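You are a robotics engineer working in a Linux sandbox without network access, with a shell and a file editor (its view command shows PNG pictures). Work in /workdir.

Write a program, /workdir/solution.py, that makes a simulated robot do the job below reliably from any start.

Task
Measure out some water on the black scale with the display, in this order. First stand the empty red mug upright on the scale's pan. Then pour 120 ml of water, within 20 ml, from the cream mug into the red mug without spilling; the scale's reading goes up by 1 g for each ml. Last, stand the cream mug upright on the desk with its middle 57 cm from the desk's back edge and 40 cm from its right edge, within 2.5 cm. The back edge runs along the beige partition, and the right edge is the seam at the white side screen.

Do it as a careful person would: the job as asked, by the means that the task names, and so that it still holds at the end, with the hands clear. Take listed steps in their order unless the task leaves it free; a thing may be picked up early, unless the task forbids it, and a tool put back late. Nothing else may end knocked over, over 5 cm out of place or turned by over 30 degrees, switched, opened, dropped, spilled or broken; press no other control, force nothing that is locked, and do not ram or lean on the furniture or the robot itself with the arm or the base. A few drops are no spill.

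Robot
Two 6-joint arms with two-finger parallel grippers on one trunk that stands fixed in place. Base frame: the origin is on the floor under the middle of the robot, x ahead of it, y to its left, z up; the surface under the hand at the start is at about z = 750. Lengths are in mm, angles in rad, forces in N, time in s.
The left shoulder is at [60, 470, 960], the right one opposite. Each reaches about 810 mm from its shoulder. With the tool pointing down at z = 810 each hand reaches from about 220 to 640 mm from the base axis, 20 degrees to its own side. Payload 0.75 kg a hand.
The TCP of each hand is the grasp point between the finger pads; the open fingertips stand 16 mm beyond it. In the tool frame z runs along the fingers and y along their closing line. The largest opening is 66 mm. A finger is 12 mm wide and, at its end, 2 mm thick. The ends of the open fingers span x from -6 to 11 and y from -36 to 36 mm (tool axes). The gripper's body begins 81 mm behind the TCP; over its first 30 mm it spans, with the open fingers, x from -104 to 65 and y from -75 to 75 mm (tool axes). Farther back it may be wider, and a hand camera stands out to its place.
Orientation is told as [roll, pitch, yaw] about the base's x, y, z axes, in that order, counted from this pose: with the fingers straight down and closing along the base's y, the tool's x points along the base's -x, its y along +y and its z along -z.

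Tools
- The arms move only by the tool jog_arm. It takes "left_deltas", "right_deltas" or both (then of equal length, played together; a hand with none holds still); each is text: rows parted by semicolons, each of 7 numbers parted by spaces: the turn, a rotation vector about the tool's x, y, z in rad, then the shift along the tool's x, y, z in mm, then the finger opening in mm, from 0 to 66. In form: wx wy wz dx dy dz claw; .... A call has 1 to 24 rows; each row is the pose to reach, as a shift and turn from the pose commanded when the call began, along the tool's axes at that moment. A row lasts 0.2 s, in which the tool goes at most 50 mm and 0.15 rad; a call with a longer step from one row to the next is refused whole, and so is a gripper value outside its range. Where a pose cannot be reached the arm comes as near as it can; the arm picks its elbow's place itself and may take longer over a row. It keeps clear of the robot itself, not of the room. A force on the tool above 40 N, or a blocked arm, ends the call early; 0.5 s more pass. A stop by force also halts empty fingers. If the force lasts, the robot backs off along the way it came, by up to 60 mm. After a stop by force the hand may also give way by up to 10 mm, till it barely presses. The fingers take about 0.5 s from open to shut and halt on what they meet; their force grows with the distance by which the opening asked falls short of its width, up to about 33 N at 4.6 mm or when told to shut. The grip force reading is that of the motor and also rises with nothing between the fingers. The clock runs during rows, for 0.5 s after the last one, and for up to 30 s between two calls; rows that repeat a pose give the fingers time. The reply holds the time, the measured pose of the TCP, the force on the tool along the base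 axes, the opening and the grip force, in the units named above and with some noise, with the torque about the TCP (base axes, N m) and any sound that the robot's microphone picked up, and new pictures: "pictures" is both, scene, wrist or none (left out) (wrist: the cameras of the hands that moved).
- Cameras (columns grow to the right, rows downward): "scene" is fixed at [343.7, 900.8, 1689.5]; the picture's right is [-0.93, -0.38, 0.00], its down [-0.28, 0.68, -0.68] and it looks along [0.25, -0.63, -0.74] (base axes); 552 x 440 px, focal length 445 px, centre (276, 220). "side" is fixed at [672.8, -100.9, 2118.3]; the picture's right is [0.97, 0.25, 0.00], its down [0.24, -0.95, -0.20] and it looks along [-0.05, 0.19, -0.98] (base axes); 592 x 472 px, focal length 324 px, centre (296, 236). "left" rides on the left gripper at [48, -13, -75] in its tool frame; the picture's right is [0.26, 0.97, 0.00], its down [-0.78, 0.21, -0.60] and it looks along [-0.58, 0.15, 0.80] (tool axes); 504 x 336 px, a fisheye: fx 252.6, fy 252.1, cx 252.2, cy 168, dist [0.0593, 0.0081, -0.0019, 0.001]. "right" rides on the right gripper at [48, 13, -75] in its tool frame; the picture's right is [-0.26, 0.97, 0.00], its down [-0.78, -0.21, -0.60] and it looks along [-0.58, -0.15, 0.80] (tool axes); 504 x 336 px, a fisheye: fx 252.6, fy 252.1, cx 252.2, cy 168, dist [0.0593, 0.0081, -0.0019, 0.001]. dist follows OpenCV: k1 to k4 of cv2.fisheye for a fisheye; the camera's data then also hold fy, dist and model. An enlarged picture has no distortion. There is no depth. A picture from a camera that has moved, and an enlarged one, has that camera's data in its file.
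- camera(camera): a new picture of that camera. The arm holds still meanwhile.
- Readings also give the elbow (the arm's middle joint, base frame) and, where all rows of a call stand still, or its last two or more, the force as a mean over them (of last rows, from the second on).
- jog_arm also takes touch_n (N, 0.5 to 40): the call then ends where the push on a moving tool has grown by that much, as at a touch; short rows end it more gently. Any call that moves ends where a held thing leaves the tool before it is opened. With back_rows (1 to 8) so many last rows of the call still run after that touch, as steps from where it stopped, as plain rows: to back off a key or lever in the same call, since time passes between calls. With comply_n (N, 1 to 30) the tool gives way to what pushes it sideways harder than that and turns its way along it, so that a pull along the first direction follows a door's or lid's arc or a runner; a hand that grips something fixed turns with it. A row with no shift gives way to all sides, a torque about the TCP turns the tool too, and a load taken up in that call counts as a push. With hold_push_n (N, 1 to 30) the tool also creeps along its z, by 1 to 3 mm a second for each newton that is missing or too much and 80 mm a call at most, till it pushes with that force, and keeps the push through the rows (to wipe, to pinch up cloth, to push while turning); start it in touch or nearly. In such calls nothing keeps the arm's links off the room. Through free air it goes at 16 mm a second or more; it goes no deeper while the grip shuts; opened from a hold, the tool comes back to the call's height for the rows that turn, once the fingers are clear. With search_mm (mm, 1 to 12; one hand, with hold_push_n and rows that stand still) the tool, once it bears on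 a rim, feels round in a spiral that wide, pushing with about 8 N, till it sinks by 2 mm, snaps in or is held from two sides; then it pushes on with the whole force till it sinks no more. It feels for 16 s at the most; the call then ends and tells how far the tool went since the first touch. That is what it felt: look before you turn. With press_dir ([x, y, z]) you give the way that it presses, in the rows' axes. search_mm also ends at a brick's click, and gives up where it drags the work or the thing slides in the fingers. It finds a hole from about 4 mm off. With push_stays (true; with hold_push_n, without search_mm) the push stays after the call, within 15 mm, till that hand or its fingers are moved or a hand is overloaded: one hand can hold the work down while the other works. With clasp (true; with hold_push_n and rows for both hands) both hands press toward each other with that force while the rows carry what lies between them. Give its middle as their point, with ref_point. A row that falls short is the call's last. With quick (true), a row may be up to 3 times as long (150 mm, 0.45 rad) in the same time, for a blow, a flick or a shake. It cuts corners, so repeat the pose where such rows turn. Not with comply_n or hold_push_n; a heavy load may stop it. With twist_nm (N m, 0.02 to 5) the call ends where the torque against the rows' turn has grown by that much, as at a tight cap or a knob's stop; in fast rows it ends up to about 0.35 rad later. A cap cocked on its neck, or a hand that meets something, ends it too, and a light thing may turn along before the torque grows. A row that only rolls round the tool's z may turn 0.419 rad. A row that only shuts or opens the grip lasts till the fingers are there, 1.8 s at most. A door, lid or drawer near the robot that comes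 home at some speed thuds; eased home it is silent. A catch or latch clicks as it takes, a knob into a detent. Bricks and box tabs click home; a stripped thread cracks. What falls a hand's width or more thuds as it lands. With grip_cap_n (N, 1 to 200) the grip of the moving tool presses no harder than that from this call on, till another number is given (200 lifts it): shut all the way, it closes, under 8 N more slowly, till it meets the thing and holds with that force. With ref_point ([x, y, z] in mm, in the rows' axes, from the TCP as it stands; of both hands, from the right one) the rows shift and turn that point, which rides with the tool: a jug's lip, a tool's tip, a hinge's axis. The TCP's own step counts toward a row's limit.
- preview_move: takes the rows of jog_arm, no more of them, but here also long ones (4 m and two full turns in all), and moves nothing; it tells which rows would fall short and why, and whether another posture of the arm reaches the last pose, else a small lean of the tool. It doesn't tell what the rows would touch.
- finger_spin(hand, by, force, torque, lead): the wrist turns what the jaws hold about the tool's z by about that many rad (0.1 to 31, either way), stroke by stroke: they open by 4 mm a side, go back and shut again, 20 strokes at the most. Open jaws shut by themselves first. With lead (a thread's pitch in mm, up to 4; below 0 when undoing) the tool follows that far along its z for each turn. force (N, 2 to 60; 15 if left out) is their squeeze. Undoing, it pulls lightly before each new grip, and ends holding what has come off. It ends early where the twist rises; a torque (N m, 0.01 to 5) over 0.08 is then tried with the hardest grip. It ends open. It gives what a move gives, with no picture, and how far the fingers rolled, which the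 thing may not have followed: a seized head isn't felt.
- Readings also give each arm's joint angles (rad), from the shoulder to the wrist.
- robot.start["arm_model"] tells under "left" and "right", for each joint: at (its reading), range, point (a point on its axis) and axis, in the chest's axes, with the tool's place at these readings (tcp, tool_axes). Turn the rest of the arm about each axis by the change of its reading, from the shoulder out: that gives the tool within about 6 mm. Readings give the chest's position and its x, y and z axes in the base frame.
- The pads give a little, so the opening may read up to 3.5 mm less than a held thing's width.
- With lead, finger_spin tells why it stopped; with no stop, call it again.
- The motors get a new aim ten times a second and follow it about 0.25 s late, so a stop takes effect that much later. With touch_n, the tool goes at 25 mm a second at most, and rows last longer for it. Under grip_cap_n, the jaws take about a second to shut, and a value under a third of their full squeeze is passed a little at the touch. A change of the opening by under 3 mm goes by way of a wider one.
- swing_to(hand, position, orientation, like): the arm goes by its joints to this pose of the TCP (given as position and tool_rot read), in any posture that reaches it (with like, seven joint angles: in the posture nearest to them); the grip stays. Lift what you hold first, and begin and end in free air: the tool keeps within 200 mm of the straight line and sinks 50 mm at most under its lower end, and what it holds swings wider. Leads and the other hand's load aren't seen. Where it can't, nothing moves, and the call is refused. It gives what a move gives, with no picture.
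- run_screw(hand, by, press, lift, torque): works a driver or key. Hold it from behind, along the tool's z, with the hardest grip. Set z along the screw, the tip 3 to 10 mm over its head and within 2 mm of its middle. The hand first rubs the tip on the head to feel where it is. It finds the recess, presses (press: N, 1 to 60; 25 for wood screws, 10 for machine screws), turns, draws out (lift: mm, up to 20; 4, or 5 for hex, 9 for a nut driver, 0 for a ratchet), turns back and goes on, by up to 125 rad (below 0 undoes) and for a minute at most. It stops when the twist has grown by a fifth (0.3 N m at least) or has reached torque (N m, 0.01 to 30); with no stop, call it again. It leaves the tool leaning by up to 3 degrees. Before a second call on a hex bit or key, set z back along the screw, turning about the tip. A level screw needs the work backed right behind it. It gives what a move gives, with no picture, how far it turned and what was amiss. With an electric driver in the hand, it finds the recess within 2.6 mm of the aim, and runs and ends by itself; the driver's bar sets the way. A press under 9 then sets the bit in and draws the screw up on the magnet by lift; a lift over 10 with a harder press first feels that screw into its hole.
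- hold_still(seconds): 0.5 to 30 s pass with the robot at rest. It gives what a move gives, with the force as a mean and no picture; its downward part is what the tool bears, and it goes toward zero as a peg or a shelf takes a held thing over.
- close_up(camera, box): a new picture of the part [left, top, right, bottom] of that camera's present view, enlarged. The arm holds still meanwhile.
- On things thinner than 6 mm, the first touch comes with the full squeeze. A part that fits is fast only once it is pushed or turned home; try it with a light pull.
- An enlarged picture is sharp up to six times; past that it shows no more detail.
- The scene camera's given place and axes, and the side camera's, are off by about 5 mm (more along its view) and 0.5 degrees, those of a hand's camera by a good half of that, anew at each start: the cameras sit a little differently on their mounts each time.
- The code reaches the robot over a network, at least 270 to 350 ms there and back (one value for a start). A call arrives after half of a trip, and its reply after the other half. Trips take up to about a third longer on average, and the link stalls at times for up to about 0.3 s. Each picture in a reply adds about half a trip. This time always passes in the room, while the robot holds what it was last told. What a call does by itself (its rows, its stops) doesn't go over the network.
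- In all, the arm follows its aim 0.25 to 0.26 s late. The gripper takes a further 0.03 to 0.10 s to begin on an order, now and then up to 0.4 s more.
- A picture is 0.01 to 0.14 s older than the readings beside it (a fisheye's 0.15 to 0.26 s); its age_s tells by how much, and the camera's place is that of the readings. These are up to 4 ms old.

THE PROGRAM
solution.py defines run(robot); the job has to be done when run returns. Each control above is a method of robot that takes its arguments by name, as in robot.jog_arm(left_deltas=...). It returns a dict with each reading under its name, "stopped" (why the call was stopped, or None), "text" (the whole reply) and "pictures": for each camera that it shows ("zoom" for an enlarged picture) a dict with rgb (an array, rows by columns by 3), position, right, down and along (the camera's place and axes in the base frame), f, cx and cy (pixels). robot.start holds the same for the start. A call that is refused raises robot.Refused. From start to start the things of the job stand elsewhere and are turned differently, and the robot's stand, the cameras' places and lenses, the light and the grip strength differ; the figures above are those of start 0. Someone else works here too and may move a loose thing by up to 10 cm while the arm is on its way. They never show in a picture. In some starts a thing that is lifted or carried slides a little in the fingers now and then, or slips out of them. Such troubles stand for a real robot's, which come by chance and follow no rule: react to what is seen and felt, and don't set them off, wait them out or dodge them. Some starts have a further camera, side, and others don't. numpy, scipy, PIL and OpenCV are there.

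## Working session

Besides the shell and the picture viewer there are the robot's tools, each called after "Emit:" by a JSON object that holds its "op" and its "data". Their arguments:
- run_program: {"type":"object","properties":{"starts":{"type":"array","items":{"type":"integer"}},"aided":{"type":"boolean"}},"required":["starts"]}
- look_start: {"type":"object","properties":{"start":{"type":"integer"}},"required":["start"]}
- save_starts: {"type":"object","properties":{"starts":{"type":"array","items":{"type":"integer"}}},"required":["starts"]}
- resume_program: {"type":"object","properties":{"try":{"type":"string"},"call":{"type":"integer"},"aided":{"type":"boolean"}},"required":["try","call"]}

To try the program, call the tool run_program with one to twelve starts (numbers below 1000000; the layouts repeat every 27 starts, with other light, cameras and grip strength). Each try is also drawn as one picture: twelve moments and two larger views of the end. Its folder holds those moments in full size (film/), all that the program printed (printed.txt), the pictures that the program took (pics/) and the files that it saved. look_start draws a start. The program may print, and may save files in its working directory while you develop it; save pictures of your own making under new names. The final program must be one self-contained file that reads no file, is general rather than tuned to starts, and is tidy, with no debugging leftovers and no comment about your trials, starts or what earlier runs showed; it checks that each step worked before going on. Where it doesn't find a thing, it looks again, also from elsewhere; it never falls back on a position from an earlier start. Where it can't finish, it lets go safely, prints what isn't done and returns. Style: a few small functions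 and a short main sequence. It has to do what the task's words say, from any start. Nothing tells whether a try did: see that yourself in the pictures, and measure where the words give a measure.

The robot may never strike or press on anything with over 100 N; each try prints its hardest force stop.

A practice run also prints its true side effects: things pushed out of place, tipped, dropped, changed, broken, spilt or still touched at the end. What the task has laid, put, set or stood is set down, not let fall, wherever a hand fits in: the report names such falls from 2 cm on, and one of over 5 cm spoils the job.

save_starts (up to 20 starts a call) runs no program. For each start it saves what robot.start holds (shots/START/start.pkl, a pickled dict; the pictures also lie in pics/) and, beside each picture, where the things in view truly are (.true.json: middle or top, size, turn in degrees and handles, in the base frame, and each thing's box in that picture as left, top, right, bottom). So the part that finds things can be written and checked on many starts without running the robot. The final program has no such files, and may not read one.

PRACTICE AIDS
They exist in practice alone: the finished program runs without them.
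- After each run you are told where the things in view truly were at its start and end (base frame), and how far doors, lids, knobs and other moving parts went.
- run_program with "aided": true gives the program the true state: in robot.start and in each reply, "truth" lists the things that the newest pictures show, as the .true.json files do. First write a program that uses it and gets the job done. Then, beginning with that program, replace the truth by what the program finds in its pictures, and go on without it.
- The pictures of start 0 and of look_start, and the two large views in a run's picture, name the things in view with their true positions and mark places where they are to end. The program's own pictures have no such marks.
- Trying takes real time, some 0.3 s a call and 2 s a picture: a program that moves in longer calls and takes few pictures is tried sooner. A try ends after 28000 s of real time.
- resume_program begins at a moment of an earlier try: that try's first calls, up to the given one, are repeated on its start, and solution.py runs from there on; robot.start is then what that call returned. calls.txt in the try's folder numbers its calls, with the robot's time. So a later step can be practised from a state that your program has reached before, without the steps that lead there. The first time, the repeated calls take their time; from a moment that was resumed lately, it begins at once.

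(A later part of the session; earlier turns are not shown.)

Emit:
{"op": "run_program", "data": {"starts": [1089,1096,1107,1108,1109,1116,1123,1134]}}

```text
start 1089: the program ran to its end; ended at 408 s after 229 calls; force stops 0; side effects: none; picture: runs/062_start1089/film.png
truly, at the start (base frame, mm): mug middle [377.0, -2.0, 797.0], turned 163.0 degrees; post scale pan top [600.0, 64.0, 768.0], turned -135.0 degrees; mug middle [431.0, -127.0, 797.0], turned -135.0 degrees; spare desk top [757.0, -35.0, 750.0], turned -135.0 degrees; usb stick middle [297.0, -113.0, 754.0], turned -95.0 degrees; eraser middle [354.0, -199.0, 756.0], turned -135.0 degrees; post scale tare button middle [488.0, 99.0, 769.0], slid to -0.0 (shut 0.0, open 2.0); post scale middle [588.0, 77.0, 759.0], turned -135.0 degrees
truly, at the end (base frame, mm): mug middle [572.0, 80.0, 815.0], turned 170.0 degrees; post scale pan top [600.0, 64.0, 768.0], turned -135.0 degrees; mug middle [484.0, -64.0, 797.0], turned -97.0 degrees; spare desk top [757.0, -35.0, 750.0], turned -135.0 degrees; front left aerial middle [379.0, -656.0, 799.0], turned to 63.7 degrees (shut 0.0, open 75.0); router power plug middle [298.0, -689.0, 777.0], turned -144.0 degrees; sticky note middle [287.0, -760.0, 814.0], turned -133.0 degrees; left aerial middle [382.0, -755.0, 835.0], turned to -11.8 degrees (shut 0.0, open -75.0); network plug middle [216.0, -740.0, 779.0], turned -144.0 degrees; wi-fi button middle [238.0, -796.0, 814.0], slid to -0.0 (shut 0.0, open 2.0); front right aerial middle [158.0, -789.0, 820.0], turned to -16.2 degrees (shut 0.0, open -75.0); rear left aerial middle [414.0, -777.0, 824.0], turned to -0.4 degrees (shut 0.0, open 75.0); pairing button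 middle [216.0, -813.0, 814.0], slid to -0.0 (shut 0.0, open 2.0); eraser middle [354.0, -199.0, 756.0], turned -135.0 degrees
truly, parts that move: post scale tare button slides from 0 (shut) to 2 (open) mm: -0 at the start, -0 to -0 on the way, -0 at the end; front left aerial turns from 0 (shut) to 75 (open) degrees: 63.7 at the start, 63.7 to 63.7 on the way, 63.7 at the end; router power button slides from 0 (shut) to 2 (open) mm: -0 at the start, -0 to -0 on the way, -0 at the end; left aerial turns from 0 (shut) to -75 (open) degrees: -11.8 at the start, -11.8 to -11.8 on the way, -11.8 at the end; wi-fi button slides from 0 (shut) to 2 (open) mm: -0 at the start, -0 to -0 on the way, -0 at the end; front right aerial turns from 0 (shut) to -75 (open) degrees: -16.2 at the start, -16.2 to -16.2 on the way, -16.2 at the end; rear left aerial turns from 0 (shut) to 75 (open) degrees: -0.4 at the start, -0.4 to -0.4 on the way, -0.4 at the end; pairing button slides from 0 (shut) to 2 (open) mm: -0 at the start, -0 to -0 on the way, -0 at the end
Done: standing the red mug on the scale.
Done: pouring 120 ml (108 ml weighed).
Done: standing the cream mug on its mark.

start 1096: the program ran to its end; ended at 393 s after 216 calls; force stops 0; side effects: none; picture: runs/062_start1096/film.png
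truly, at the start (base frame, mm): mug middle [401.0, 30.0, 797.0], turned -62.0 degrees; post scale pan top [611.0, 54.0, 768.0], turned -135.0 degrees; mug middle [489.0, -209.0, 797.0], turned -135.0 degrees; spare desk top [757.0, -35.0, 750.0], turned -135.0 degrees; usb stick middle [297.0, -113.0, 754.0], turned -95.0 degrees; eraser middle [365.0, -209.0, 756.0], turned -135.0 degrees; post scale tare button middle [499.0, 88.0, 769.0], slid to -0.0 (shut 0.0, open 2.0); post scale middle [598.0, 66.0, 759.0], turned -135.0 degrees
truly, at the end (base frame, mm): mug middle [614.0, 64.0, 815.0], turned 0.0 degrees; post scale pan top [611.0, 54.0, 768.0], turned -135.0 degrees; mug middle [484.0, -64.0, 797.0], turned -102.0 degrees; spare desk top [757.0, -35.0, 750.0], turned -135.0 degrees; front left aerial middle [379.0, -656.0, 799.0], turned to 63.7 degrees (shut 0.0, open 75.0); router power plug middle [298.0, -689.0, 777.0], turned -144.0 degrees; sticky note middle [287.0, -760.0, 814.0], turned -133.0 degrees; left aerial middle [382.0, -755.0, 835.0], turned to -11.8 degrees (shut 0.0, open -75.0); network plug middle [216.0, -740.0, 779.0], turned -144.0 degrees; front right aerial middle [158.0, -789.0, 820.0], turned to -16.2 degrees (shut 0.0, open -75.0); wi-fi button middle [238.0, -796.0, 814.0], slid to -0.0 (shut 0.0, open 2.0); pairing button middle [216.0, -813.0, 814.0], slid to -0.0 (shut 0.0, open 2.0); rear left aerial middle [414.0, -777.0, 824.0], turned to -0.4 degrees (shut 0.0, open 75.0); eraser middle [365.0, -209.0, 756.0], turned -135.0 degrees
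truly, parts that move: post scale tare button slides from 0 (shut) to 2 (open) mm: -0 at the start, -0 to -0 on the way, -0 at the end; front left aerial turns from 0 (shut) to 75 (open) degrees: 63.7 at the start, 63.7 to 63.7 on the way, 63.7 at the end; router power button slides from 0 (shut) to 2 (open) mm: -0 at the start, -0 to -0 on the way, -0 at the end; left aerial turns from 0 (shut) to -75 (open) degrees: -11.8 at the start, -11.8 to -11.8 on the way, -11.8 at the end; front right aerial turns from 0 (shut) to -75 (open) degrees: -16.2 at the start, -16.2 to -16.2 on the way, -16.2 at the end; rear left aerial turns from 0 (shut) to 75 (open) degrees: -0.4 at the start, -0.4 to -0.4 on the way, -0.4 at the end; wi-fi button slides from 0 (shut) to 2 (open) mm: -0 at the start, -0 to -0 on the way, -0 at the end; pairing button slides from 0 (shut) to 2 (open) mm: -0 at the start, -0 to -0 on the way, -0 at the end
Done: standing the red mug on the scale.
Done: pouring 120 ml (110 ml weighed).
Done: standing the cream mug on its mark.

start 1107: the program ran to its end; ended at 431 s after 243 calls; force stops 0; side effects: none; picture: runs/062_start1107/film.png
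truly, at the start (base frame, mm): mug middle [470.0, 107.0, 797.0], turned -16.0 degrees; post scale pan top [672.0, 134.0, 768.0], turned -135.0 degrees; mug middle [545.0, -117.0, 797.0], turned -135.0 degrees; spare desk top [827.0, 35.0, 750.0], turned -135.0 degrees; usb stick middle [368.0, -42.0, 754.0], turned -95.0 degrees; post scale tare button middle [559.0, 169.0, 769.0], slid to -0.0 (shut 0.0, open 2.0); eraser middle [426.0, -129.0, 756.0], turned -135.0 degrees; post scale middle [659.0, 147.0, 759.0], turned -135.0 degrees
truly, at the end (base frame, mm): mug middle [670.0, 150.0, 815.0], turned 10.0 degrees; post scale pan top [672.0, 134.0, 768.0], turned -135.0 degrees; mug middle [561.0, 8.0, 797.0], turned -63.0 degrees; spare desk top [827.0, 35.0, 750.0], turned -135.0 degrees; router power plug middle [368.0, -618.0, 777.0], turned -144.0 degrees; front right aerial middle [229.0, -719.0, 820.0], turned to -16.2 degrees (shut 0.0, open -75.0); sticky note middle [358.0, -689.0, 814.0], turned -133.0 degrees; network plug middle [286.0, -669.0, 779.0], turned -144.0 degrees; front left aerial middle [450.0, -585.0, 799.0], turned to 63.7 degrees (shut 0.0, open 75.0); left aerial middle [452.0, -684.0, 835.0], turned to -11.8 degrees (shut 0.0, open -75.0); rear left aerial middle [485.0, -706.0, 824.0], turned to -0.4 degrees (shut 0.0, open 75.0); wireless router middle [374.0, -747.0, 782.0], turned -144.0 degrees; right aerial middle [262.0, -811.0, 824.0], turned to -5.1 degrees (shut 0.0, open -75.0)
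truly, parts that move: post scale tare button slides from 0 (shut) to 2 (open) mm: -0 at the start, -0 to -0 on the way, -0 at the end; front right aerial turns from 0 (shut) to -75 (open) degrees: -16.2 at the start, -16.2 to -16.2 on the way, -16.2 at the end; front left aerial turns from 0 (shut) to 75 (open) degrees: 63.7 at the start, 63.7 to 63.7 on the way, 63.7 at the end; left aerial turns from 0 (shut) to -75 (open) degrees: -11.8 at the start, -11.8 to -11.8 on the way, -11.8 at the end; rear left aerial turns from 0 (shut) to 75 (open) degrees: -0.4 at the start, -0.4 to -0.4 on the way, -0.4 at the end; right aerial turns from 0 (shut) to -75 (open) degrees: -5.1 at the start, -5.1 to -5.1 on the way, -5.1 at the end; router power button slides from 0 (shut) to 2 (open) mm: -0 at the start, -0 to -0 on the way, -0 at the end
Done: standing the red mug on the scale.
Done: pouring 120 ml (127 ml weighed).
Done: standing the cream mug on its mark.

start 1108: the program ran to its end; ended at 429 s after 251 calls; force stops 0; side effects: none; picture: runs/062_start1108/film.png
truly, at the start (base frame, mm): mug middle [425.0, 11.0, 797.0], turned 39.0 degrees; post scale pan top [592.0, 73.0, 768.0], turned -135.0 degrees; mug middle [528.0, -158.0, 797.0], turned -135.0 degrees; spare desk top [757.0, -35.0, 750.0], turned -135.0 degrees; eraser middle [346.0, -190.0, 756.0], turned -135.0 degrees; usb stick middle [297.0, -113.0, 754.0], turned -95.0 degrees; post scale tare button middle [479.0, 108.0, 769.0], slid to -0.0 (shut 0.0, open 2.0); post scale middle [579.0, 86.0, 759.0], turned -135.0 degrees
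truly, at the end (base frame, mm): mug middle [591.0, 97.0, 815.0], turned 79.0 degrees; post scale pan top [592.0, 73.0, 768.0], turned -135.0 degrees; mug middle [489.0, -64.0, 797.0], turned -54.0 degrees; spare desk top [757.0, -35.0, 750.0], turned -135.0 degrees; eraser middle [346.0, -190.0, 756.0], turned -135.0 degrees; usb stick middle [297.0, -113.0, 754.0], turned -95.0 degrees
truly, parts that move: post scale tare button slides from 0 (shut) to 2 (open) mm: -0 at the start, -0 to -0 on the way, -0 at the end
Done: standing the red mug on the scale.
Done: pouring 120 ml (116 ml weighed).
Done: standing the cream mug on its mark.

start 1109: the program ran to its end; ended at 608 s after 335 calls; force stops 0; side effects: none; picture: runs/062_start1109/film.png
truly, at the start (base frame, mm): mug middle [382.0, 31.0, 797.0], turned 73.0 degrees; post scale pan top [612.0, 53.0, 768.0], turned -135.0 degrees; mug middle [513.0, -187.0, 797.0], turned -135.0 degrees; spare desk top [757.0, -35.0, 750.0], turned -135.0 degrees; post scale tare button middle [499.0, 88.0, 769.0], slid to -0.0 (shut 0.0, open 2.0); eraser middle [366.0, -210.0, 756.0], turned -135.0 degrees; usb stick middle [297.0, -113.0, 754.0], turned -95.0 degrees; post scale middle [599.0, 66.0, 759.0], turned -135.0 degrees
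truly, at the end (base frame, mm): mug middle [593.0, 83.0, 815.0], turned 97.0 degrees; post scale pan top [612.0, 53.0, 768.0], turned -135.0 degrees; mug middle [481.0, -57.0, 797.0], turned -128.0 degrees; spare desk top [757.0, -35.0, 750.0], turned -135.0 degrees; front left aerial middle [379.0, -656.0, 799.0], turned to 63.7 degrees (shut 0.0, open 75.0); router power plug middle [298.0, -689.0, 777.0], turned -144.0 degrees; sticky note middle [287.0, -760.0, 814.0], turned -133.0 degrees; left aerial middle [382.0, -755.0, 835.0], turned to -11.8 degrees (shut 0.0, open -75.0); network plug middle [216.0, -740.0, 779.0], turned -144.0 degrees; eraser middle [366.0, -210.0, 756.0], turned -135.0 degrees; front right aerial middle [158.0, -789.0, 820.0], turned to -16.2 degrees (shut 0.0, open -75.0); wi-fi button middle [238.0, -796.0, 814.0], slid to -0.0 (shut 0.0, open 2.0); rear left aerial middle [414.0, -777.0, 824.0], turned to -0.4 degrees (shut 0.0, open 75.0)
truly, parts that move: post scale tare button slides from 0 (shut) to 2 (open) mm: -0 at the start, -0 to -0 on the way, -0 at the end; front left aerial turns from 0 (shut) to 75 (open) degrees: 63.7 at the start, 63.7 to 63.7 on the way, 63.7 at the end; left aerial turns from 0 (shut) to -75 (open) degrees: -11.8 at the start, -11.8 to -11.8 on the way, -11.8 at the end; front right aerial turns from 0 (shut) to -75 (open) degrees: -16.2 at the start, -16.2 to -16.2 on the way, -16.2 at the end; rear left aerial turns from 0 (shut) to 75 (open) degrees: -0.4 at the start, -0.4 to -0.4 on the way, -0.4 at the end; wi-fi button slides from 0 (shut) to 2 (open) mm: -0 at the start, -0 to -0 on the way, -0 at the end
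Trying again, since the red mug cannot be reached with this hold.
Trying again, since the cream mug is sliding out of the fingers.
Done: standing the red mug on the scale.
Done: pouring 120 ml (114 ml weighed).
Done: standing the cream mug on its mark.

start 1116: the program ran to its end; ended at 459 s after 252 calls; force stops 0; side effects: none; picture: runs/062_start1116/film.png
truly, at the start (base frame, mm): mug middle [377.0, -2.0, 797.0], turned 163.0 degrees; post scale pan top [600.0, 64.0, 768.0], turned -135.0 degrees; mug middle [431.0, -127.0, 797.0], turned -135.0 degrees; spare desk top [757.0, -35.0, 750.0], turned -135.0 degrees; usb stick middle [297.0, -113.0, 754.0], turned -95.0 degrees; eraser middle [354.0, -199.0, 756.0], turned -135.0 degrees; post scale tare button middle [488.0, 99.0, 769.0], slid to -0.0 (shut 0.0, open 2.0)
truly, at the end (base frame, mm): mug middle [570.0, 76.0, 815.0], turned -178.0 degrees; post scale pan top [600.0, 64.0, 768.0], turned -135.0 degrees; mug middle [484.0, -64.0, 797.0], turned -88.0 degrees; spare desk top [757.0, -35.0, 750.0], turned -135.0 degrees; front left aerial middle [379.0, -656.0, 799.0], turned to 63.7 degrees (shut 0.0, open 75.0); router power plug middle [298.0, -689.0, 777.0], turned -144.0 degrees; sticky note middle [287.0, -760.0, 814.0], turned -133.0 degrees; left aerial middle [382.0, -755.0, 835.0], turned to -11.8 degrees (shut 0.0, open -75.0); network plug middle [216.0, -740.0, 779.0], turned -144.0 degrees; wi-fi button middle [238.0, -796.0, 814.0], slid to -0.0 (shut 0.0, open 2.0); front right aerial middle [158.0, -789.0, 820.0], turned to -16.2 degrees (shut 0.0, open -75.0); rear left aerial middle [414.0, -777.0, 824.0], turned to -0.4 degrees (shut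 0.0, open 75.0); pairing button middle [216.0, -813.0, 814.0], slid to -0.0 (shut 0.0, open 2.0); eraser middle [354.0, -199.0, 756.0], turned -135.0 degrees
truly, parts that move: post scale tare button slides from 0 (shut) to 2 (open) mm: -0 at the start, -0 to -0 on the way, -0 at the end; front left aerial turns from 0 (shut) to 75 (open) degrees: 63.7 at the start, 63.7 to 63.7 on the way, 63.7 at the end; router power button slides from 0 (shut) to 2 (open) mm: -0 at the start, -0 to -0 on the way, -0 at the end; left aerial turns from 0 (shut) to -75 (open) degrees: -11.8 at the start, -11.8 to -11.8 on the way, -11.8 at the end; wi-fi button slides from 0 (shut) to 2 (open) mm: -0 at the start, -0 to -0 on the way, -0 at the end; front right aerial turns from 0 (shut) to -75 (open) degrees: -16.2 at the start, -16.2 to -16.2 on the way, -16.2 at the end; rear left aerial turns from 0 (shut) to 75 (open) degrees: -0.4 at the start, -0.4 to -0.4 on the way, -0.4 at the end; pairing button slides from 0 (shut) to 2 (open) mm: -0 at the start, -0 to -0 on the way, -0 at the end
Done: standing the red mug on the scale.
Done: pouring 120 ml (125 ml weighed).
Done: standing the cream mug on its mark.

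start 1123: the program ran to its end; ended at 446 s after 247 calls; force stops 0; side effects: none; picture: runs/062_start1123/film.png
truly, at the start (base frame, mm): mug middle [401.0, 30.0, 797.0], turned -62.0 degrees; post scale pan top [611.0, 54.0, 768.0], turned -135.0 degrees; mug middle [489.0, -209.0, 797.0], turned -135.0 degrees; spare desk top [757.0, -35.0, 750.0], turned -135.0 degrees; usb stick middle [297.0, -113.0, 754.0], turned -95.0 degrees; eraser middle [365.0, -209.0, 756.0], turned -135.0 degrees; post scale tare button middle [499.0, 88.0, 769.0], slid to -0.0 (shut 0.0, open 2.0); post scale middle [598.0, 66.0, 759.0], turned -135.0 degrees
truly, at the end (base frame, mm): mug middle [611.0, 71.0, 815.0], turned 20.0 degrees; post scale pan top [611.0, 54.0, 768.0], turned -135.0 degrees; mug middle [481.0, -67.0, 797.0], turned -93.0 degrees; spare desk top [757.0, -35.0, 750.0], turned -135.0 degrees; front left aerial middle [379.0, -656.0, 799.0], turned to 63.7 degrees (shut 0.0, open 75.0); router power plug middle [298.0, -689.0, 777.0], turned -144.0 degrees; sticky note middle [287.0, -760.0, 814.0], turned -133.0 degrees; left aerial middle [382.0, -755.0, 835.0], turned to -11.8 degrees (shut 0.0, open -75.0); network plug middle [216.0, -740.0, 779.0], turned -144.0 degrees; front right aerial middle [158.0, -789.0, 820.0], turned to -16.2 degrees (shut 0.0, open -75.0); wi-fi button middle [238.0, -796.0, 814.0], slid to -0.0 (shut 0.0, open 2.0); rear left aerial middle [414.0, -777.0, 824.0], turned to -0.4 degrees (shut 0.0, open 75.0); pairing button middle [216.0, -813.0, 814.0], slid to -0.0 (shut 0.0, open 2.0); eraser middle [365.0, -209.0, 756.0], turned -135.0 degrees
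truly, parts that move: post scale tare button slides from 0 (shut) to 2 (open) mm: -0 at the start, -0 to -0 on the way, -0 at the end; front left aerial turns from 0 (shut) to 75 (open) degrees: 63.7 at the start, 63.7 to 63.7 on the way, 63.7 at the end; router power button slides from 0 (shut) to 2 (open) mm: -0 at the start, -0 to -0 on the way, -0 at the end; left aerial turns from 0 (shut) to -75 (open) degrees: -11.8 at the start, -11.8 to -11.8 on the way, -11.8 at the end; front right aerial turns from 0 (shut) to -75 (open) degrees: -16.2 at the start, -16.2 to -16.2 on the way, -16.2 at the end; rear left aerial turns from 0 (shut) to 75 (open) degrees: -0.4 at the start, -0.4 to -0.4 on the way, -0.4 at the end; wi-fi button slides from 0 (shut) to 2 (open) mm: -0 at the start, -0 to -0 on the way, -0 at the end; pairing button slides from 0 (shut) to 2 (open) mm: -0 at the start, -0 to -0 on the way, -0 at the end
Done: standing the red mug on the scale.
Done: pouring 120 ml (122 ml weighed).
Done: standing the cream mug on its mark.

start 1134: the program ran to its end; ended at 404 s after 220 calls; force stops 0; side effects: none; picture: runs/062_start1134/film.png
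truly, at the start (base frame, mm): mug middle [470.0, 107.0, 797.0], turned -16.0 degrees; post scale pan top [672.0, 134.0, 768.0], turned -135.0 degrees; mug middle [545.0, -117.0, 797.0], turned -135.0 degrees; spare desk top [827.0, 36.0, 750.0], turned -135.0 degrees; usb stick middle [368.0, -42.0, 754.0], turned -95.0 degrees; eraser middle [426.0, -129.0, 756.0], turned -135.0 degrees; post scale tare button middle [559.0, 169.0, 769.0], slid to -0.0 (shut 0.0, open 2.0); post scale middle [659.0, 147.0, 759.0], turned -135.0 degrees
truly, at the end (base frame, mm): mug middle [669.0, 152.0, 815.0], turned 27.0 degrees; post scale pan top [672.0, 134.0, 768.0], turned -135.0 degrees; mug middle [549.0, 10.0, 797.0], turned -88.0 degrees; spare desk top [827.0, 36.0, 750.0], turned -135.0 degrees; router power plug middle [368.0, -618.0, 777.0], turned -144.0 degrees; front right aerial middle [229.0, -719.0, 820.0], turned to -16.2 degrees (shut 0.0, open -75.0); sticky note middle [358.0, -689.0, 814.0], turned -133.0 degrees; network plug middle [287.0, -669.0, 779.0], turned -144.0 degrees; front left aerial middle [450.0, -585.0, 799.0], turned to 63.7 degrees (shut 0.0, open 75.0); left aerial middle [452.0, -684.0, 835.0], turned to -11.8 degrees (shut 0.0, open -75.0); rear left aerial middle [485.0, -706.0, 824.0], turned to -0.4 degrees (shut 0.0, open 75.0); wireless router middle [374.0, -746.0, 782.0], turned -144.0 degrees; right aerial middle [262.0, -811.0, 824.0], turned to -5.1 degrees (shut 0.0, open -75.0)
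truly, parts that move: post scale tare button slides from 0 (shut) to 2 (open) mm: -0 at the start, -0 to -0 on the way, -0 at the end; front right aerial turns from 0 (shut) to -75 (open) degrees: -16.2 at the start, -16.2 to -16.2 on the way, -16.2 at the end; router power button slides from 0 (shut) to 2 (open) mm: -0 at the start, -0 to -0 on the way, -0 at the end; front left aerial turns from 0 (shut) to 75 (open) degrees: 63.7 at the start, 63.7 to 63.7 on the way, 63.7 at the end; left aerial turns from 0 (shut) to -75 (open) degrees: -11.8 at the start, -11.8 to -11.8 on the way, -11.8 at the end; pairing button slides from 0 (shut) to 2 (open) mm: -0 at the start, -0 to -0 on the way, -0 at the end; rear left aerial turns from 0 (shut) to 75 (open) degrees: -0.4 at the start, -0.4 to -0.4 on the way, -0.4 at the end; right aerial turns from 0 (shut) to -75 (open) degrees: -5.1 at the start, -5.1 to -5.1 on the way, -5.1 at the end
Done: standing the red mug on the scale.
Done: pouring 120 ml (108 ml weighed).
Done: standing the cream mug on its mark.
```

Emit:
{"op": "run_program", "data": {"starts": [1036,1037,1038,1039,1040,1041,1042,1043,1044,1045,1046,1047]}}

```text
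start 1036: the program ran to its end; ended at 377 s after 210 calls; force stops 0; side effects: none; picture: runs/063_start1036/film.png
truly, at the start (base frame, mm): mug middle [284.0, 124.0, 797.0], turned 114.0 degrees; post scale pan top [451.0, 320.0, 768.0], turned -90.0 degrees; mug middle [472.0, 69.0, 797.0], turned -90.0 degrees; spare desk top [510.0, 360.0, 750.0], turned -90.0 degrees; usb stick middle [240.0, -20.0, 754.0], turned -50.0 degrees; eraser middle [463.0, -40.0, 756.0], turned -90.0 degrees; post scale middle [433.0, 320.0, 759.0], turned -90.0 degrees; post scale tare button middle [347.0, 265.0, 769.0], slid to -0.0 (shut 0.0, open 2.0); lid middle [500.0, 760.0, 960.0], turned -90.0 degrees
truly, at the end (base frame, mm): mug middle [439.0, 330.0, 815.0], turned 139.0 degrees; post scale pan top [451.0, 320.0, 768.0], turned -90.0 degrees; mug middle [328.0, 146.0, 797.0], turned -104.0 degrees; spare desk top [510.0, 360.0, 750.0], turned -90.0 degrees; post scale tare button middle [347.0, 265.0, 769.0], slid to -0.0 (shut 0.0, open 2.0); lid middle [500.0, 760.0, 960.0], turned -90.0 degrees; microfibre cloth middle [301.0, 679.0, 753.0], its own corners [[123.0, 833.0, 743.0], [148.0, 511.0, 754.0], [470.0, 531.0, 753.0], [444.0, 853.0, 755.0]], 100% lying open; post scale middle [433.0, 320.0, 759.0], turned -90.0 degrees
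truly, parts that move: post scale tare button slides from 0 (shut) to 2 (open) mm: -0 at the start, -0 to -0 on the way, -0 at the end
Trying again, since the red mug is sliding out of the fingers.
Done: standing the red mug on the scale.
Done: pouring 120 ml (114 ml weighed).
Done: standing the cream mug on its mark.

start 1037: the program ran to its end; ended at 316 s after 184 calls; force stops 0; side effects: none; picture: runs/063_start1037/film.png
truly, at the start (base frame, mm): mug middle [215.0, 95.0, 797.0], turned 126.0 degrees; post scale pan top [453.0, 320.0, 768.0], turned -90.0 degrees; mug middle [374.0, 57.0, 797.0], turned -90.0 degrees; spare desk top [510.0, 360.0, 750.0], turned -90.0 degrees; front right aerial middle [620.0, -597.0, 820.0], turned to -16.2 degrees (shut 0.0, open -75.0); network plug middle [626.0, -521.0, 779.0], turned -99.0 degrees; router power plug middle [648.0, -427.0, 777.0], turned -99.0 degrees; sticky note middle [690.0, -484.0, 814.0], turned -88.0 degrees; front left aerial middle [682.0, -346.0, 799.0], turned to 63.7 degrees (shut 0.0, open 75.0); post scale tare button middle [349.0, 265.0, 769.0], slid to -0.0 (shut 0.0, open 2.0); right aerial middle [708.0, -638.0, 824.0], turned to -5.1 degrees (shut 0.0, open -75.0); left aerial middle [753.0, -414.0, 835.0], turned to -11.8 degrees (shut 0.0, open -75.0); post scale middle [435.0, 320.0, 759.0], turned -90.0 degrees; wireless router middle [742.0, -514.0, 782.0], turned -99.0 degrees; lid middle [500.0, 760.0, 960.0], turned -90.0 degrees
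truly, at the end (base frame, mm): mug middle [440.0, 323.0, 815.0], turned 166.0 degrees; post scale pan top [453.0, 320.0, 768.0], turned -90.0 degrees; mug middle [339.0, 143.0, 797.0], turned -57.0 degrees; spare desk top [510.0, 360.0, 750.0], turned -90.0 degrees; post scale tare button middle [349.0, 265.0, 769.0], slid to -0.0 (shut 0.0, open 2.0); microfibre cloth middle [301.0, 679.0, 753.0], its own corners [[123.0, 833.0, 743.0], [148.0, 511.0, 754.0], [470.0, 531.0, 753.0], [444.0, 853.0, 755.0]], 100% lying open; lid middle [500.0, 760.0, 960.0], turned -90.0 degrees; post scale middle [435.0, 320.0, 759.0], turned -90.0 degrees
truly, parts that move: front right aerial turns from 0 (shut) to -75 (open) degrees: -16.2 at the start, -16.2 to -16.2 on the way, -16.2 at the end; front left aerial turns from 0 (shut) to 75 (open) degrees: 63.7 at the start, 63.7 to 63.7 on the way, 63.7 at the end; post scale tare button slides from 0 (shut) to 2 (open) mm: -0 at the start, -0 to -0 on the way, -0 at the end; right aerial turns from 0 (shut) to -75 (open) degrees: -5.1 at the start, -5.1 to -5.1 on the way, -5.1 at the end; left aerial turns from 0 (shut) to -75 (open) degrees: -11.8 at the start, -11.8 to -11.8 on the way, -11.8 at the end
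Done: standing the red mug on the scale.
Done: pouring 120 ml (124 ml weighed).
Done: standing the cream mug on its mark.

start 1038: the program ran to its end; ended at 305 s after 179 calls; force stops 0; side effects: none; picture: runs/063_start1038/film.png
truly, at the start (base frame, mm): mug middle [310.0, 188.0, 797.0], turned 78.0 degrees; post scale pan top [547.0, 320.0, 768.0], turned -90.0 degrees; mug middle [484.0, -30.0, 797.0], turned -90.0 degrees; spare desk top [610.0, 360.0, 750.0], turned -90.0 degrees; usb stick middle [340.0, -20.0, 754.0], turned -50.0 degrees; post scale tare button middle [443.0, 265.0, 769.0], slid to -0.0 (shut 0.0, open 2.0); post scale middle [529.0, 320.0, 759.0], turned -90.0 degrees; eraser middle [559.0, -40.0, 756.0], turned -90.0 degrees
truly, at the end (base frame, mm): mug middle [548.0, 337.0, 815.0], turned 91.0 degrees; post scale pan top [547.0, 320.0, 768.0], turned -90.0 degrees; mug middle [435.0, 145.0, 797.0], turned -41.0 degrees; spare desk top [610.0, 360.0, 750.0], turned -90.0 degrees; microfibre cloth middle [401.0, 679.0, 753.0], its own corners [[223.0, 833.0, 743.0], [248.0, 511.0, 754.0], [570.0, 531.0, 753.0], [544.0, 853.0, 755.0]], 100% lying open; post scale tare button middle [443.0, 265.0, 769.0], slid to -0.0 (shut 0.0, open 2.0)
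truly, parts that move: post scale tare button slides from 0 (shut) to 2 (open) mm: -0 at the start, -0 to -0 on the way, -0 at the end
Done: standing the red mug on the scale.
Done: pouring 120 ml (110 ml weighed).
Done: standing the cream mug on its mark.

start 1039: the program ran to its end; ended at 276 s after 165 calls; force stops 0; side effects: none; picture: runs/063_start1039/film.png
truly, at the start (base frame, mm): mug middle [288.0, 122.0, 797.0], turned -93.0 degrees; post scale pan top [395.0, 320.0, 768.0], turned -90.0 degrees; mug middle [484.0, 94.0, 797.0], turned -90.0 degrees; spare desk top [560.0, 360.0, 750.0], turned -90.0 degrees; post scale tare button middle [291.0, 265.0, 769.0], slid to -0.0 (shut 0.0, open 2.0); post scale middle [377.0, 320.0, 759.0], turned -90.0 degrees; front right aerial middle [670.0, -597.0, 820.0], turned to -16.2 degrees (shut 0.0, open -75.0); network plug middle [676.0, -521.0, 779.0], turned -99.0 degrees; router power plug middle [698.0, -427.0, 777.0], turned -99.0 degrees; sticky note middle [740.0, -484.0, 814.0], turned -88.0 degrees; front left aerial middle [732.0, -346.0, 799.0], turned to 63.7 degrees (shut 0.0, open 75.0)
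truly, at the end (base frame, mm): mug middle [417.0, 324.0, 815.0], turned 10.0 degrees; post scale pan top [395.0, 320.0, 768.0], turned -90.0 degrees; mug middle [385.0, 145.0, 797.0], turned -53.0 degrees; spare desk top [560.0, 360.0, 750.0], turned -90.0 degrees; post scale tare button middle [291.0, 265.0, 769.0], slid to -0.0 (shut 0.0, open 2.0); post scale middle [377.0, 320.0, 759.0], turned -90.0 degrees; microfibre cloth middle [351.0, 679.0, 753.0], its own corners [[173.0, 833.0, 743.0], [198.0, 511.0, 754.0], [520.0, 531.0, 753.0], [494.0, 853.0, 755.0]], 100% lying open; lid middle [550.0, 760.0, 960.0], turned -90.0 degrees
truly, parts that move: post scale tare button slides from 0 (shut) to 2 (open) mm: -0 at the start, -0 to -0 on the way, -0 at the end; front right aerial turns from 0 (shut) to -75 (open) degrees: -16.2 at the start, -16.2 to -16.2 on the way, -16.2 at the end; front left aerial turns from 0 (shut) to 75 (open) degrees: 63.7 at the start, 63.7 to 63.7 on the way, 63.7 at the end
Done: standing the red mug on the scale.
Done: pouring 120 ml (108 ml weighed).
Done: standing the cream mug on its mark.

start 1040: the program ran to its end; ended at 374 s after 221 calls; force stops 0; side effects: none; picture: runs/063_start1040/film.png
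truly, at the start (base frame, mm): mug middle [250.0, 180.0, 797.0], turned 126.0 degrees; post scale pan top [322.0, 370.0, 768.0], turned -90.0 degrees; mug middle [472.0, 94.0, 797.0], turned -90.0 degrees; spare desk top [510.0, 410.0, 750.0], turned -90.0 degrees; front right aerial middle [620.0, -547.0, 820.0], turned to -16.2 degrees (shut 0.0, open -75.0); network plug middle [626.0, -471.0, 779.0], turned -99.0 degrees; post scale middle [304.0, 370.0, 759.0], turned -90.0 degrees; sticky note middle [690.0, -434.0, 814.0], turned -88.0 degrees; router power plug middle [648.0, -377.0, 777.0], turned -99.0 degrees; post scale tare button middle [218.0, 315.0, 769.0], slid to -0.0 (shut 0.0, open 2.0); right aerial middle [708.0, -588.0, 824.0], turned to -5.1 degrees (shut 0.0, open -75.0); front left aerial middle [682.0, -296.0, 799.0], turned to 63.7 degrees (shut 0.0, open 75.0); left aerial middle [753.0, -364.0, 835.0], turned to -11.8 degrees (shut 0.0, open -75.0); wireless router middle [742.0, -464.0, 782.0], turned -99.0 degrees; lid middle [500.0, 810.0, 960.0], turned -90.0 degrees; adapter lead plug middle [711.0, -627.0, 763.0], turned -149.0 degrees
truly, at the end (base frame, mm): mug middle [306.0, 373.0, 815.0], turned 169.0 degrees; post scale pan top [322.0, 370.0, 768.0], turned -90.0 degrees; mug middle [325.0, 194.0, 797.0], turned -104.0 degrees; spare desk top [510.0, 410.0, 750.0], turned -90.0 degrees; post scale middle [304.0, 370.0, 759.0], turned -90.0 degrees; post scale tare button middle [218.0, 315.0, 769.0], slid to -0.0 (shut 0.0, open 2.0); microfibre cloth middle [301.0, 729.0, 753.0], its own corners [[123.0, 883.0, 743.0], [148.0, 561.0, 754.0], [470.0, 581.0, 753.0], [444.0, 903.0, 755.0]], 100% lying open; lid middle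 [500.0, 810.0, 960.0], turned -90.0 degrees
truly, parts that move: front right aerial turns from 0 (shut) to -75 (open) degrees: -16.2 at the start, -16.2 to -16.2 on the way, -16.2 at the end; post scale tare button slides from 0 (shut) to 2 (open) mm: -0 at the start, -0 to -0 on the way, -0 at the end; right aerial turns from 0 (shut) to -75 (open) degrees: -5.1 at the start, -5.1 to -5.1 on the way, -5.1 at the end; front left aerial turns from 0 (shut) to 75 (open) degrees: 63.7 at the start, 63.7 to 63.7 on the way, 63.7 at the end; left aerial turns from 0 (shut) to -75 (open) degrees: -11.8 at the start, -11.8 to -11.8 on the way, -11.8 at the end
Trying again, since the red mug is sliding out of the fingers.
Done: standing the red mug on the scale.
Done: pouring 120 ml (127 ml weighed).
Done: standing the cream mug on its mark.

start 1041: the program ran to its end; ended at 293 s after 165 calls; force stops 0; side effects: none; picture: runs/063_start1041/film.png
truly, at the start (base frame, mm): mug middle [240.0, 142.0, 797.0], turned -31.0 degrees; post scale pan top [357.0, 370.0, 768.0], turned -90.0 degrees; mug middle [504.0, 97.0, 797.0], turned -90.0 degrees; spare desk top [510.0, 410.0, 750.0], turned -90.0 degrees; front right aerial middle [620.0, -547.0, 820.0], turned to -16.2 degrees (shut 0.0, open -75.0); post scale middle [339.0, 370.0, 759.0], turned -90.0 degrees; post scale tare button middle [253.0, 315.0, 769.0], slid to -0.0 (shut 0.0, open 2.0); network plug middle [626.0, -471.0, 779.0], turned -99.0 degrees; sticky note middle [690.0, -434.0, 814.0], turned -88.0 degrees; router power plug middle [648.0, -377.0, 777.0], turned -99.0 degrees; right aerial middle [708.0, -588.0, 824.0], turned to -5.1 degrees (shut 0.0, open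 -75.0); front left aerial middle [682.0, -296.0, 799.0], turned to 63.7 degrees (shut 0.0, open 75.0); left aerial middle [753.0, -364.0, 835.0], turned to -11.8 degrees (shut 0.0, open -75.0); wireless router middle [742.0, -464.0, 782.0], turned -99.0 degrees; adapter lead plug middle [711.0, -627.0, 763.0], turned -149.0 degrees
truly, at the end (base frame, mm): mug middle [375.0, 377.0, 815.0], turned 25.0 degrees; post scale pan top [357.0, 370.0, 768.0], turned -90.0 degrees; mug middle [337.0, 190.0, 797.0], turned -44.0 degrees; spare desk top [510.0, 410.0, 750.0], turned -90.0 degrees; post scale middle [339.0, 370.0, 759.0], turned -90.0 degrees; post scale tare button middle [253.0, 315.0, 769.0], slid to -0.0 (shut 0.0, open 2.0); microfibre cloth middle [301.0, 729.0, 753.0], its own corners [[123.0, 883.0, 743.0], [148.0, 561.0, 754.0], [470.0, 581.0, 753.0], [444.0, 903.0, 755.0]], 100% lying open; lid middle [500.0, 810.0, 960.0], turned -90.0 degrees
truly, parts that move: front right aerial turns from 0 (shut) to -75 (open) degrees: -16.2 at the start, -16.2 to -16.2 on the way, -16.2 at the end; post scale tare button slides from 0 (shut) to 2 (open) mm: -0 at the start, -0 to -0 on the way, -0 at the end; right aerial turns from 0 (shut) to -75 (open) degrees: -5.1 at the start, -5.1 to -5.1 on the way, -5.1 at the end; front left aerial turns from 0 (shut) to 75 (open) degrees: 63.7 at the start, 63.7 to 63.7 on the way, 63.7 at the end; left aerial turns from 0 (shut) to -75 (open) degrees: -11.8 at the start, -11.8 to -11.8 on the way, -11.8 at the end
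Done: standing the red mug on the scale.
Done: pouring 120 ml (111 ml weighed).
Done: standing the cream mug on its mark.

start 1042: the program ran to its end; ended at 610 s after 319 calls; force stops 0; side effects: none; picture: runs/063_start1042/film.png
truly, at the start (base frame, mm): mug middle [401.0, 30.0, 797.0], turned -62.0 degrees; post scale pan top [611.0, 54.0, 768.0], turned -135.0 degrees; mug middle [489.0, -209.0, 797.0], turned -135.0 degrees; spare desk top [757.0, -35.0, 750.0], turned -135.0 degrees; usb stick middle [297.0, -113.0, 754.0], turned -95.0 degrees; post scale tare button middle [499.0, 88.0, 769.0], slid to -0.0 (shut 0.0, open 2.0); eraser middle [365.0, -209.0, 756.0], turned -135.0 degrees; post scale middle [598.0, 66.0, 759.0], turned -135.0 degrees
truly, at the end (base frame, mm): mug middle [614.0, 65.0, 815.0], turned -4.0 degrees; post scale pan top [611.0, 54.0, 768.0], turned -135.0 degrees; mug middle [486.0, -61.0, 797.0], turned -93.0 degrees; spare desk top [757.0, -35.0, 750.0], turned -135.0 degrees; front left aerial middle [379.0, -656.0, 799.0], turned to 63.7 degrees (shut 0.0, open 75.0); router power plug middle [298.0, -689.0, 777.0], turned -144.0 degrees; sticky note middle [287.0, -760.0, 814.0], turned -133.0 degrees; left aerial middle [382.0, -755.0, 835.0], turned to -11.8 degrees (shut 0.0, open -75.0); network plug middle [216.0, -740.0, 779.0], turned -144.0 degrees; front right aerial middle [158.0, -789.0, 820.0], turned to -16.2 degrees (shut 0.0, open -75.0); wi-fi button middle [238.0, -796.0, 814.0], slid to -0.0 (shut 0.0, open 2.0); pairing button middle [216.0, -813.0, 814.0], slid to -0.0 (shut 0.0, open 2.0); rear left aerial middle [414.0, -777.0, 824.0], turned to -0.4 degrees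 (shut 0.0, open 75.0)
truly, parts that move: post scale tare button slides from 0 (shut) to 2 (open) mm: -0 at the start, -0 to -0 on the way, -0 at the end; front left aerial turns from 0 (shut) to 75 (open) degrees: 63.7 at the start, 63.7 to 63.7 on the way, 63.7 at the end; router power button slides from 0 (shut) to 2 (open) mm: -0 at the start, -0 to -0 on the way, -0 at the end; left aerial turns from 0 (shut) to -75 (open) degrees: -11.8 at the start, -11.8 to -11.8 on the way, -11.8 at the end; wi-fi button slides from 0 (shut) to 2 (open) mm: -0 at the start, -0 to -0 on the way, -0 at the end; front right aerial turns from 0 (shut) to -75 (open) degrees: -16.2 at the start, -16.2 to -16.2 on the way, -16.2 at the end; rear left aerial turns from 0 (shut) to 75 (open) degrees: -0.4 at the start, -0.4 to -0.4 on the way, -0.4 at the end; pairing button slides from 0 (shut) to 2 (open) mm: -0 at the start, -0 to -0 on the way, -0 at the end
Trying again, since the red mug is sliding out of the fingers.
Trying again, since the right arm did not get there (stopped in row 11 (right hand): the held thing left the tool; the commanded pose is now the measured one).
Done: standing the red mug on the scale.
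Done: pouring 120 ml (108 ml weighed).
Done: standing the cream mug on its mark.

start 1043: the program ran to its end; ended at 318 s after 184 calls; force stops 0; side effects: none; picture: runs/063_start1043/film.png
truly, at the start (base frame, mm): mug middle [234.0, 147.0, 797.0], turned 0.0 degrees; post scale pan top [364.0, 320.0, 768.0], turned -90.0 degrees; mug middle [471.0, 47.0, 797.0], turned -90.0 degrees; spare desk top [510.0, 360.0, 750.0], turned -90.0 degrees; post scale middle [346.0, 320.0, 759.0], turned -90.0 degrees; post scale tare button middle [260.0, 265.0, 769.0], slid to -0.0 (shut 0.0, open 2.0); front right aerial middle [620.0, -597.0, 820.0], turned to -16.2 degrees (shut 0.0, open -75.0); network plug middle [626.0, -521.0, 779.0], turned -99.0 degrees; sticky note middle [690.0, -484.0, 814.0], turned -88.0 degrees; router power plug middle [648.0, -427.0, 777.0], turned -99.0 degrees; lid middle [500.0, 760.0, 960.0], turned -90.0 degrees; front left aerial middle [682.0, -346.0, 799.0], turned to 63.7 degrees (shut 0.0, open 75.0)
truly, at the end (base frame, mm): mug middle [382.0, 327.0, 815.0], turned 20.0 degrees; post scale pan top [364.0, 320.0, 768.0], turned -90.0 degrees; mug middle [336.0, 146.0, 797.0], turned -42.0 degrees; spare desk top [510.0, 360.0, 750.0], turned -90.0 degrees; post scale middle [346.0, 320.0, 759.0], turned -90.0 degrees; post scale tare button middle [260.0, 265.0, 769.0], slid to -0.0 (shut 0.0, open 2.0); lid middle [500.0, 760.0, 960.0], turned -90.0 degrees; microfibre cloth middle [301.0, 679.0, 753.0], its own corners [[123.0, 833.0, 743.0], [148.0, 511.0, 754.0], [470.0, 531.0, 753.0], [444.0, 853.0, 755.0]], 100% lying open
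truly, parts that move: post scale tare button slides from 0 (shut) to 2 (open) mm: -0 at the start, -0 to -0 on the way, -0 at the end; front right aerial turns from 0 (shut) to -75 (open) degrees: -16.2 at the start, -16.2 to -16.2 on the way, -16.2 at the end; front left aerial turns from 0 (shut) to 75 (open) degrees: 63.7 at the start, 63.7 to 63.7 on the way, 63.7 at the end
Done: standing the red mug on the scale.
Done: pouring 120 ml (127 ml weighed).
Done: standing the cream mug on its mark.

start 1044: the program ran to its end; ended at 326 s after 191 calls; force stops 0; side effects: none; picture: runs/063_start1044/film.png
truly, at the start (base frame, mm): mug middle [236.0, 184.0, 797.0], turned -172.0 degrees; post scale pan top [350.0, 370.0, 768.0], turned -90.0 degrees; mug middle [466.0, 14.0, 797.0], turned -90.0 degrees; spare desk top [510.0, 410.0, 750.0], turned -90.0 degrees; front right aerial middle [620.0, -547.0, 820.0], turned to -16.2 degrees (shut 0.0, open -75.0); network plug middle [626.0, -471.0, 779.0], turned -99.0 degrees; sticky note middle [690.0, -434.0, 814.0], turned -88.0 degrees; router power plug middle [648.0, -377.0, 777.0], turned -99.0 degrees; post scale tare button middle [246.0, 315.0, 769.0], slid to -0.0 (shut 0.0, open 2.0); post scale middle [332.0, 370.0, 759.0], turned -90.0 degrees; right aerial middle [708.0, -588.0, 824.0], turned to -5.1 degrees (shut 0.0, open -75.0); front left aerial middle [682.0, -296.0, 799.0], turned to 63.7 degrees (shut 0.0, open 75.0); left aerial middle [753.0, -364.0, 835.0], turned to -11.8 degrees (shut 0.0, open -75.0); wireless router middle [742.0, -464.0, 782.0], turned -99.0 degrees; adapter lead plug middle [711.0, -627.0, 763.0], turned -149.0 degrees
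truly, at the end (base frame, mm): mug middle [336.0, 376.0, 815.0], turned 165.0 degrees; post scale pan top [350.0, 370.0, 768.0], turned -90.0 degrees; mug middle [331.0, 191.0, 797.0], turned -105.0 degrees; spare desk top [510.0, 410.0, 750.0], turned -90.0 degrees; post scale middle [332.0, 370.0, 759.0], turned -90.0 degrees; post scale tare button middle [246.0, 315.0, 769.0], slid to -0.0 (shut 0.0, open 2.0); microfibre cloth middle [301.0, 729.0, 753.0], its own corners [[123.0, 883.0, 743.0], [148.0, 561.0, 754.0], [470.0, 581.0, 753.0], [444.0, 903.0, 755.0]], 100% lying open; lid middle [500.0, 810.0, 960.0], turned -90.0 degrees
truly, parts that move: front right aerial turns from 0 (shut) to -75 (open) degrees: -16.2 at the start, -16.2 to -16.2 on the way, -16.2 at the end; post scale tare button slides from 0 (shut) to 2 (open) mm: -0 at the start, -0 to -0 on the way, -0 at the end; right aerial turns from 0 (shut) to -75 (open) degrees: -5.1 at the start, -5.1 to -5.1 on the way, -5.1 at the end; front left aerial turns from 0 (shut) to 75 (open) degrees: 63.7 at the start, 63.7 to 63.7 on the way, 63.7 at the end; left aerial turns from 0 (shut) to -75 (open) degrees: -11.8 at the start, -11.8 to -11.8 on the way, -11.8 at the end
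Done: standing the red mug on the scale.
Done: pouring 120 ml (124 ml weighed).
Done: standing the cream mug on its mark.

start 1045: the program ran to its end; ended at 420 s after 242 calls; force stops 0; side effects: none; picture: runs/063_start1045/film.png
truly, at the start (base frame, mm): mug middle [269.0, 107.0, 797.0], turned -139.0 degrees; post scale pan top [385.0, 320.0, 768.0], turned -90.0 degrees; mug middle [523.0, -13.0, 797.0], turned -90.0 degrees; spare desk top [560.0, 360.0, 750.0], turned -90.0 degrees; front right aerial middle [670.0, -597.0, 820.0], turned to -16.2 degrees (shut 0.0, open -75.0); post scale tare button middle [281.0, 265.0, 769.0], slid to -0.0 (shut 0.0, open 2.0); network plug middle [676.0, -521.0, 779.0], turned -99.0 degrees; post scale middle [367.0, 320.0, 759.0], turned -90.0 degrees; router power plug middle [698.0, -427.0, 777.0], turned -99.0 degrees; sticky note middle [740.0, -484.0, 814.0], turned -88.0 degrees; front left aerial middle [732.0, -346.0, 799.0], turned to 63.7 degrees (shut 0.0, open 75.0)
truly, at the end (base frame, mm): mug middle [369.0, 322.0, 815.0], turned 173.0 degrees; post scale pan top [385.0, 320.0, 768.0], turned -90.0 degrees; mug middle [377.0, 145.0, 797.0], turned -121.0 degrees; spare desk top [560.0, 360.0, 750.0], turned -90.0 degrees; post scale middle [367.0, 320.0, 759.0], turned -90.0 degrees; post scale tare button middle [281.0, 265.0, 769.0], slid to -0.0 (shut 0.0, open 2.0); microfibre cloth middle [351.0, 679.0, 753.0], its own corners [[173.0, 833.0, 743.0], [198.0, 511.0, 754.0], [520.0, 531.0, 753.0], [494.0, 853.0, 755.0]], 100% lying open; lid middle [550.0, 760.0, 960.0], turned -90.0 degrees
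truly, parts that move: front right aerial turns from 0 (shut) to -75 (open) degrees: -16.2 at the start, -16.2 to -16.2 on the way, -16.2 at the end; post scale tare button slides from 0 (shut) to 2 (open) mm: -0 at the start, -0 to -0 on the way, -0 at the end; front left aerial turns from 0 (shut) to 75 (open) degrees: 63.7 at the start, 63.7 to 63.7 on the way, 63.7 at the end
Trying again, since the red mug cannot be reached with this hold.
Done: standing the red mug on the scale.
Done: pouring 120 ml (109 ml weighed).
Done: standing the cream mug on its mark.

start 1046: the program ran to its end; ended at 308 s after 184 calls; force stops 0; side effects: none; picture: runs/063_start1046/film.png
truly, at the start (base frame, mm): mug middle [326.0, 110.0, 797.0], turned 66.0 degrees; post scale pan top [442.0, 320.0, 768.0], turned -90.0 degrees; mug middle [439.0, 63.0, 797.0], turned -90.0 degrees; spare desk top [510.0, 360.0, 750.0], turned -90.0 degrees; front right aerial middle [620.0, -597.0, 820.0], turned to -16.2 degrees (shut 0.0, open -75.0); post scale tare button middle [338.0, 265.0, 769.0], slid to -0.0 (shut 0.0, open 2.0); post scale middle [424.0, 320.0, 759.0], turned -90.0 degrees; network plug middle [626.0, -521.0, 779.0], turned -99.0 degrees; router power plug middle [648.0, -427.0, 777.0], turned -99.0 degrees; sticky note middle [690.0, -484.0, 814.0], turned -88.0 degrees; front left aerial middle [682.0, -346.0, 799.0], turned to 63.7 degrees (shut 0.0, open 75.0); right aerial middle [708.0, -638.0, 824.0], turned to -5.1 degrees (shut 0.0, open -75.0); left aerial middle [753.0, -414.0, 835.0], turned to -11.8 degrees (shut 0.0, open -75.0); wireless router middle [742.0, -514.0, 782.0], turned -99.0 degrees
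truly, at the end (base frame, mm): mug middle [441.0, 337.0, 815.0], turned 97.0 degrees; post scale pan top [442.0, 320.0, 768.0], turned -90.0 degrees; mug middle [330.0, 143.0, 797.0], turned -102.0 degrees; spare desk top [510.0, 360.0, 750.0], turned -90.0 degrees; post scale tare button middle [338.0, 265.0, 769.0], slid to -0.0 (shut 0.0, open 2.0); microfibre cloth middle [301.0, 679.0, 753.0], its own corners [[123.0, 833.0, 743.0], [148.0, 511.0, 754.0], [470.0, 531.0, 753.0], [444.0, 853.0, 755.0]], 100% lying open; lid middle [500.0, 760.0, 960.0], turned -90.0 degrees; post scale middle [424.0, 320.0, 759.0], turned -90.0 degrees
truly, parts that move: front right aerial turns from 0 (shut) to -75 (open) degrees: -16.2 at the start, -16.2 to -16.2 on the way, -16.2 at the end; post scale tare button slides from 0 (shut) to 2 (open) mm: -0 at the start, -0 to -0 on the way, -0 at the end; front left aerial turns from 0 (shut) to 75 (open) degrees: 63.7 at the start, 63.7 to 63.7 on the way, 63.7 at the end; right aerial turns from 0 (shut) to -75 (open) degrees: -5.1 at the start, -5.1 to -5.1 on the way, -5.1 at the end; left aerial turns from 0 (shut) to -75 (open) degrees: -11.8 at the start, -11.8 to -11.8 on the way, -11.8 at the end
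Done: standing the red mug on the scale.
Done: pouring 120 ml (125 ml weighed).
Done: standing the cream mug on its mark.

start 1047: the program ran to its end; ended at 350 s after 202 calls; force stops 0; side effects: none; picture: runs/063_start1047/film.png
truly, at the start (base frame, mm): mug middle [297.0, 143.0, 797.0], turned 115.0 degrees; post scale pan top [389.0, 320.0, 768.0], turned -90.0 degrees; mug middle [503.0, 4.0, 797.0], turned -90.0 degrees; spare desk top [560.0, 360.0, 750.0], turned -90.0 degrees; post scale middle [371.0, 320.0, 759.0], turned -90.0 degrees; post scale tare button middle [285.0, 265.0, 769.0], slid to -0.0 (shut 0.0, open 2.0); front right aerial middle [670.0, -597.0, 820.0], turned to -16.2 degrees (shut 0.0, open -75.0); network plug middle [676.0, -521.0, 779.0], turned -99.0 degrees; router power plug middle [698.0, -427.0, 777.0], turned -99.0 degrees; sticky note middle [740.0, -484.0, 814.0], turned -88.0 degrees; front left aerial middle [732.0, -346.0, 799.0], turned to 63.7 degrees (shut 0.0, open 75.0); lid middle [550.0, 760.0, 960.0], turned -90.0 degrees
truly, at the end (base frame, mm): mug middle [374.0, 327.0, 815.0], turned 151.0 degrees; post scale pan top [389.0, 320.0, 768.0], turned -90.0 degrees; mug middle [390.0, 145.0, 797.0], turned -31.0 degrees; spare desk top [560.0, 360.0, 750.0], turned -90.0 degrees; post scale tare button middle [285.0, 265.0, 769.0], slid to -0.0 (shut 0.0, open 2.0); post scale middle [371.0, 320.0, 759.0], turned -90.0 degrees; microfibre cloth middle [351.0, 679.0, 753.0], its own corners [[173.0, 833.0, 743.0], [198.0, 511.0, 754.0], [520.0, 531.0, 753.0], [494.0, 853.0, 755.0]], 100% lying open; lid middle [550.0, 760.0, 960.0], turned -90.0 degrees
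truly, parts that move: post scale tare button slides from 0 (shut) to 2 (open) mm: -0 at the start, -0 to -0 on the way, -0 at the end; front right aerial turns from 0 (shut) to -75 (open) degrees: -16.2 at the start, -16.2 to -16.2 on the way, -16.2 at the end; front left aerial turns from 0 (shut) to 75 (open) degrees: 63.7 at the start, 63.7 to 63.7 on the way, 63.7 at the end
Done: standing the red mug on the scale.
Done: pouring 120 ml (123 ml weighed).
Done: standing the cream mug on its mark.
```

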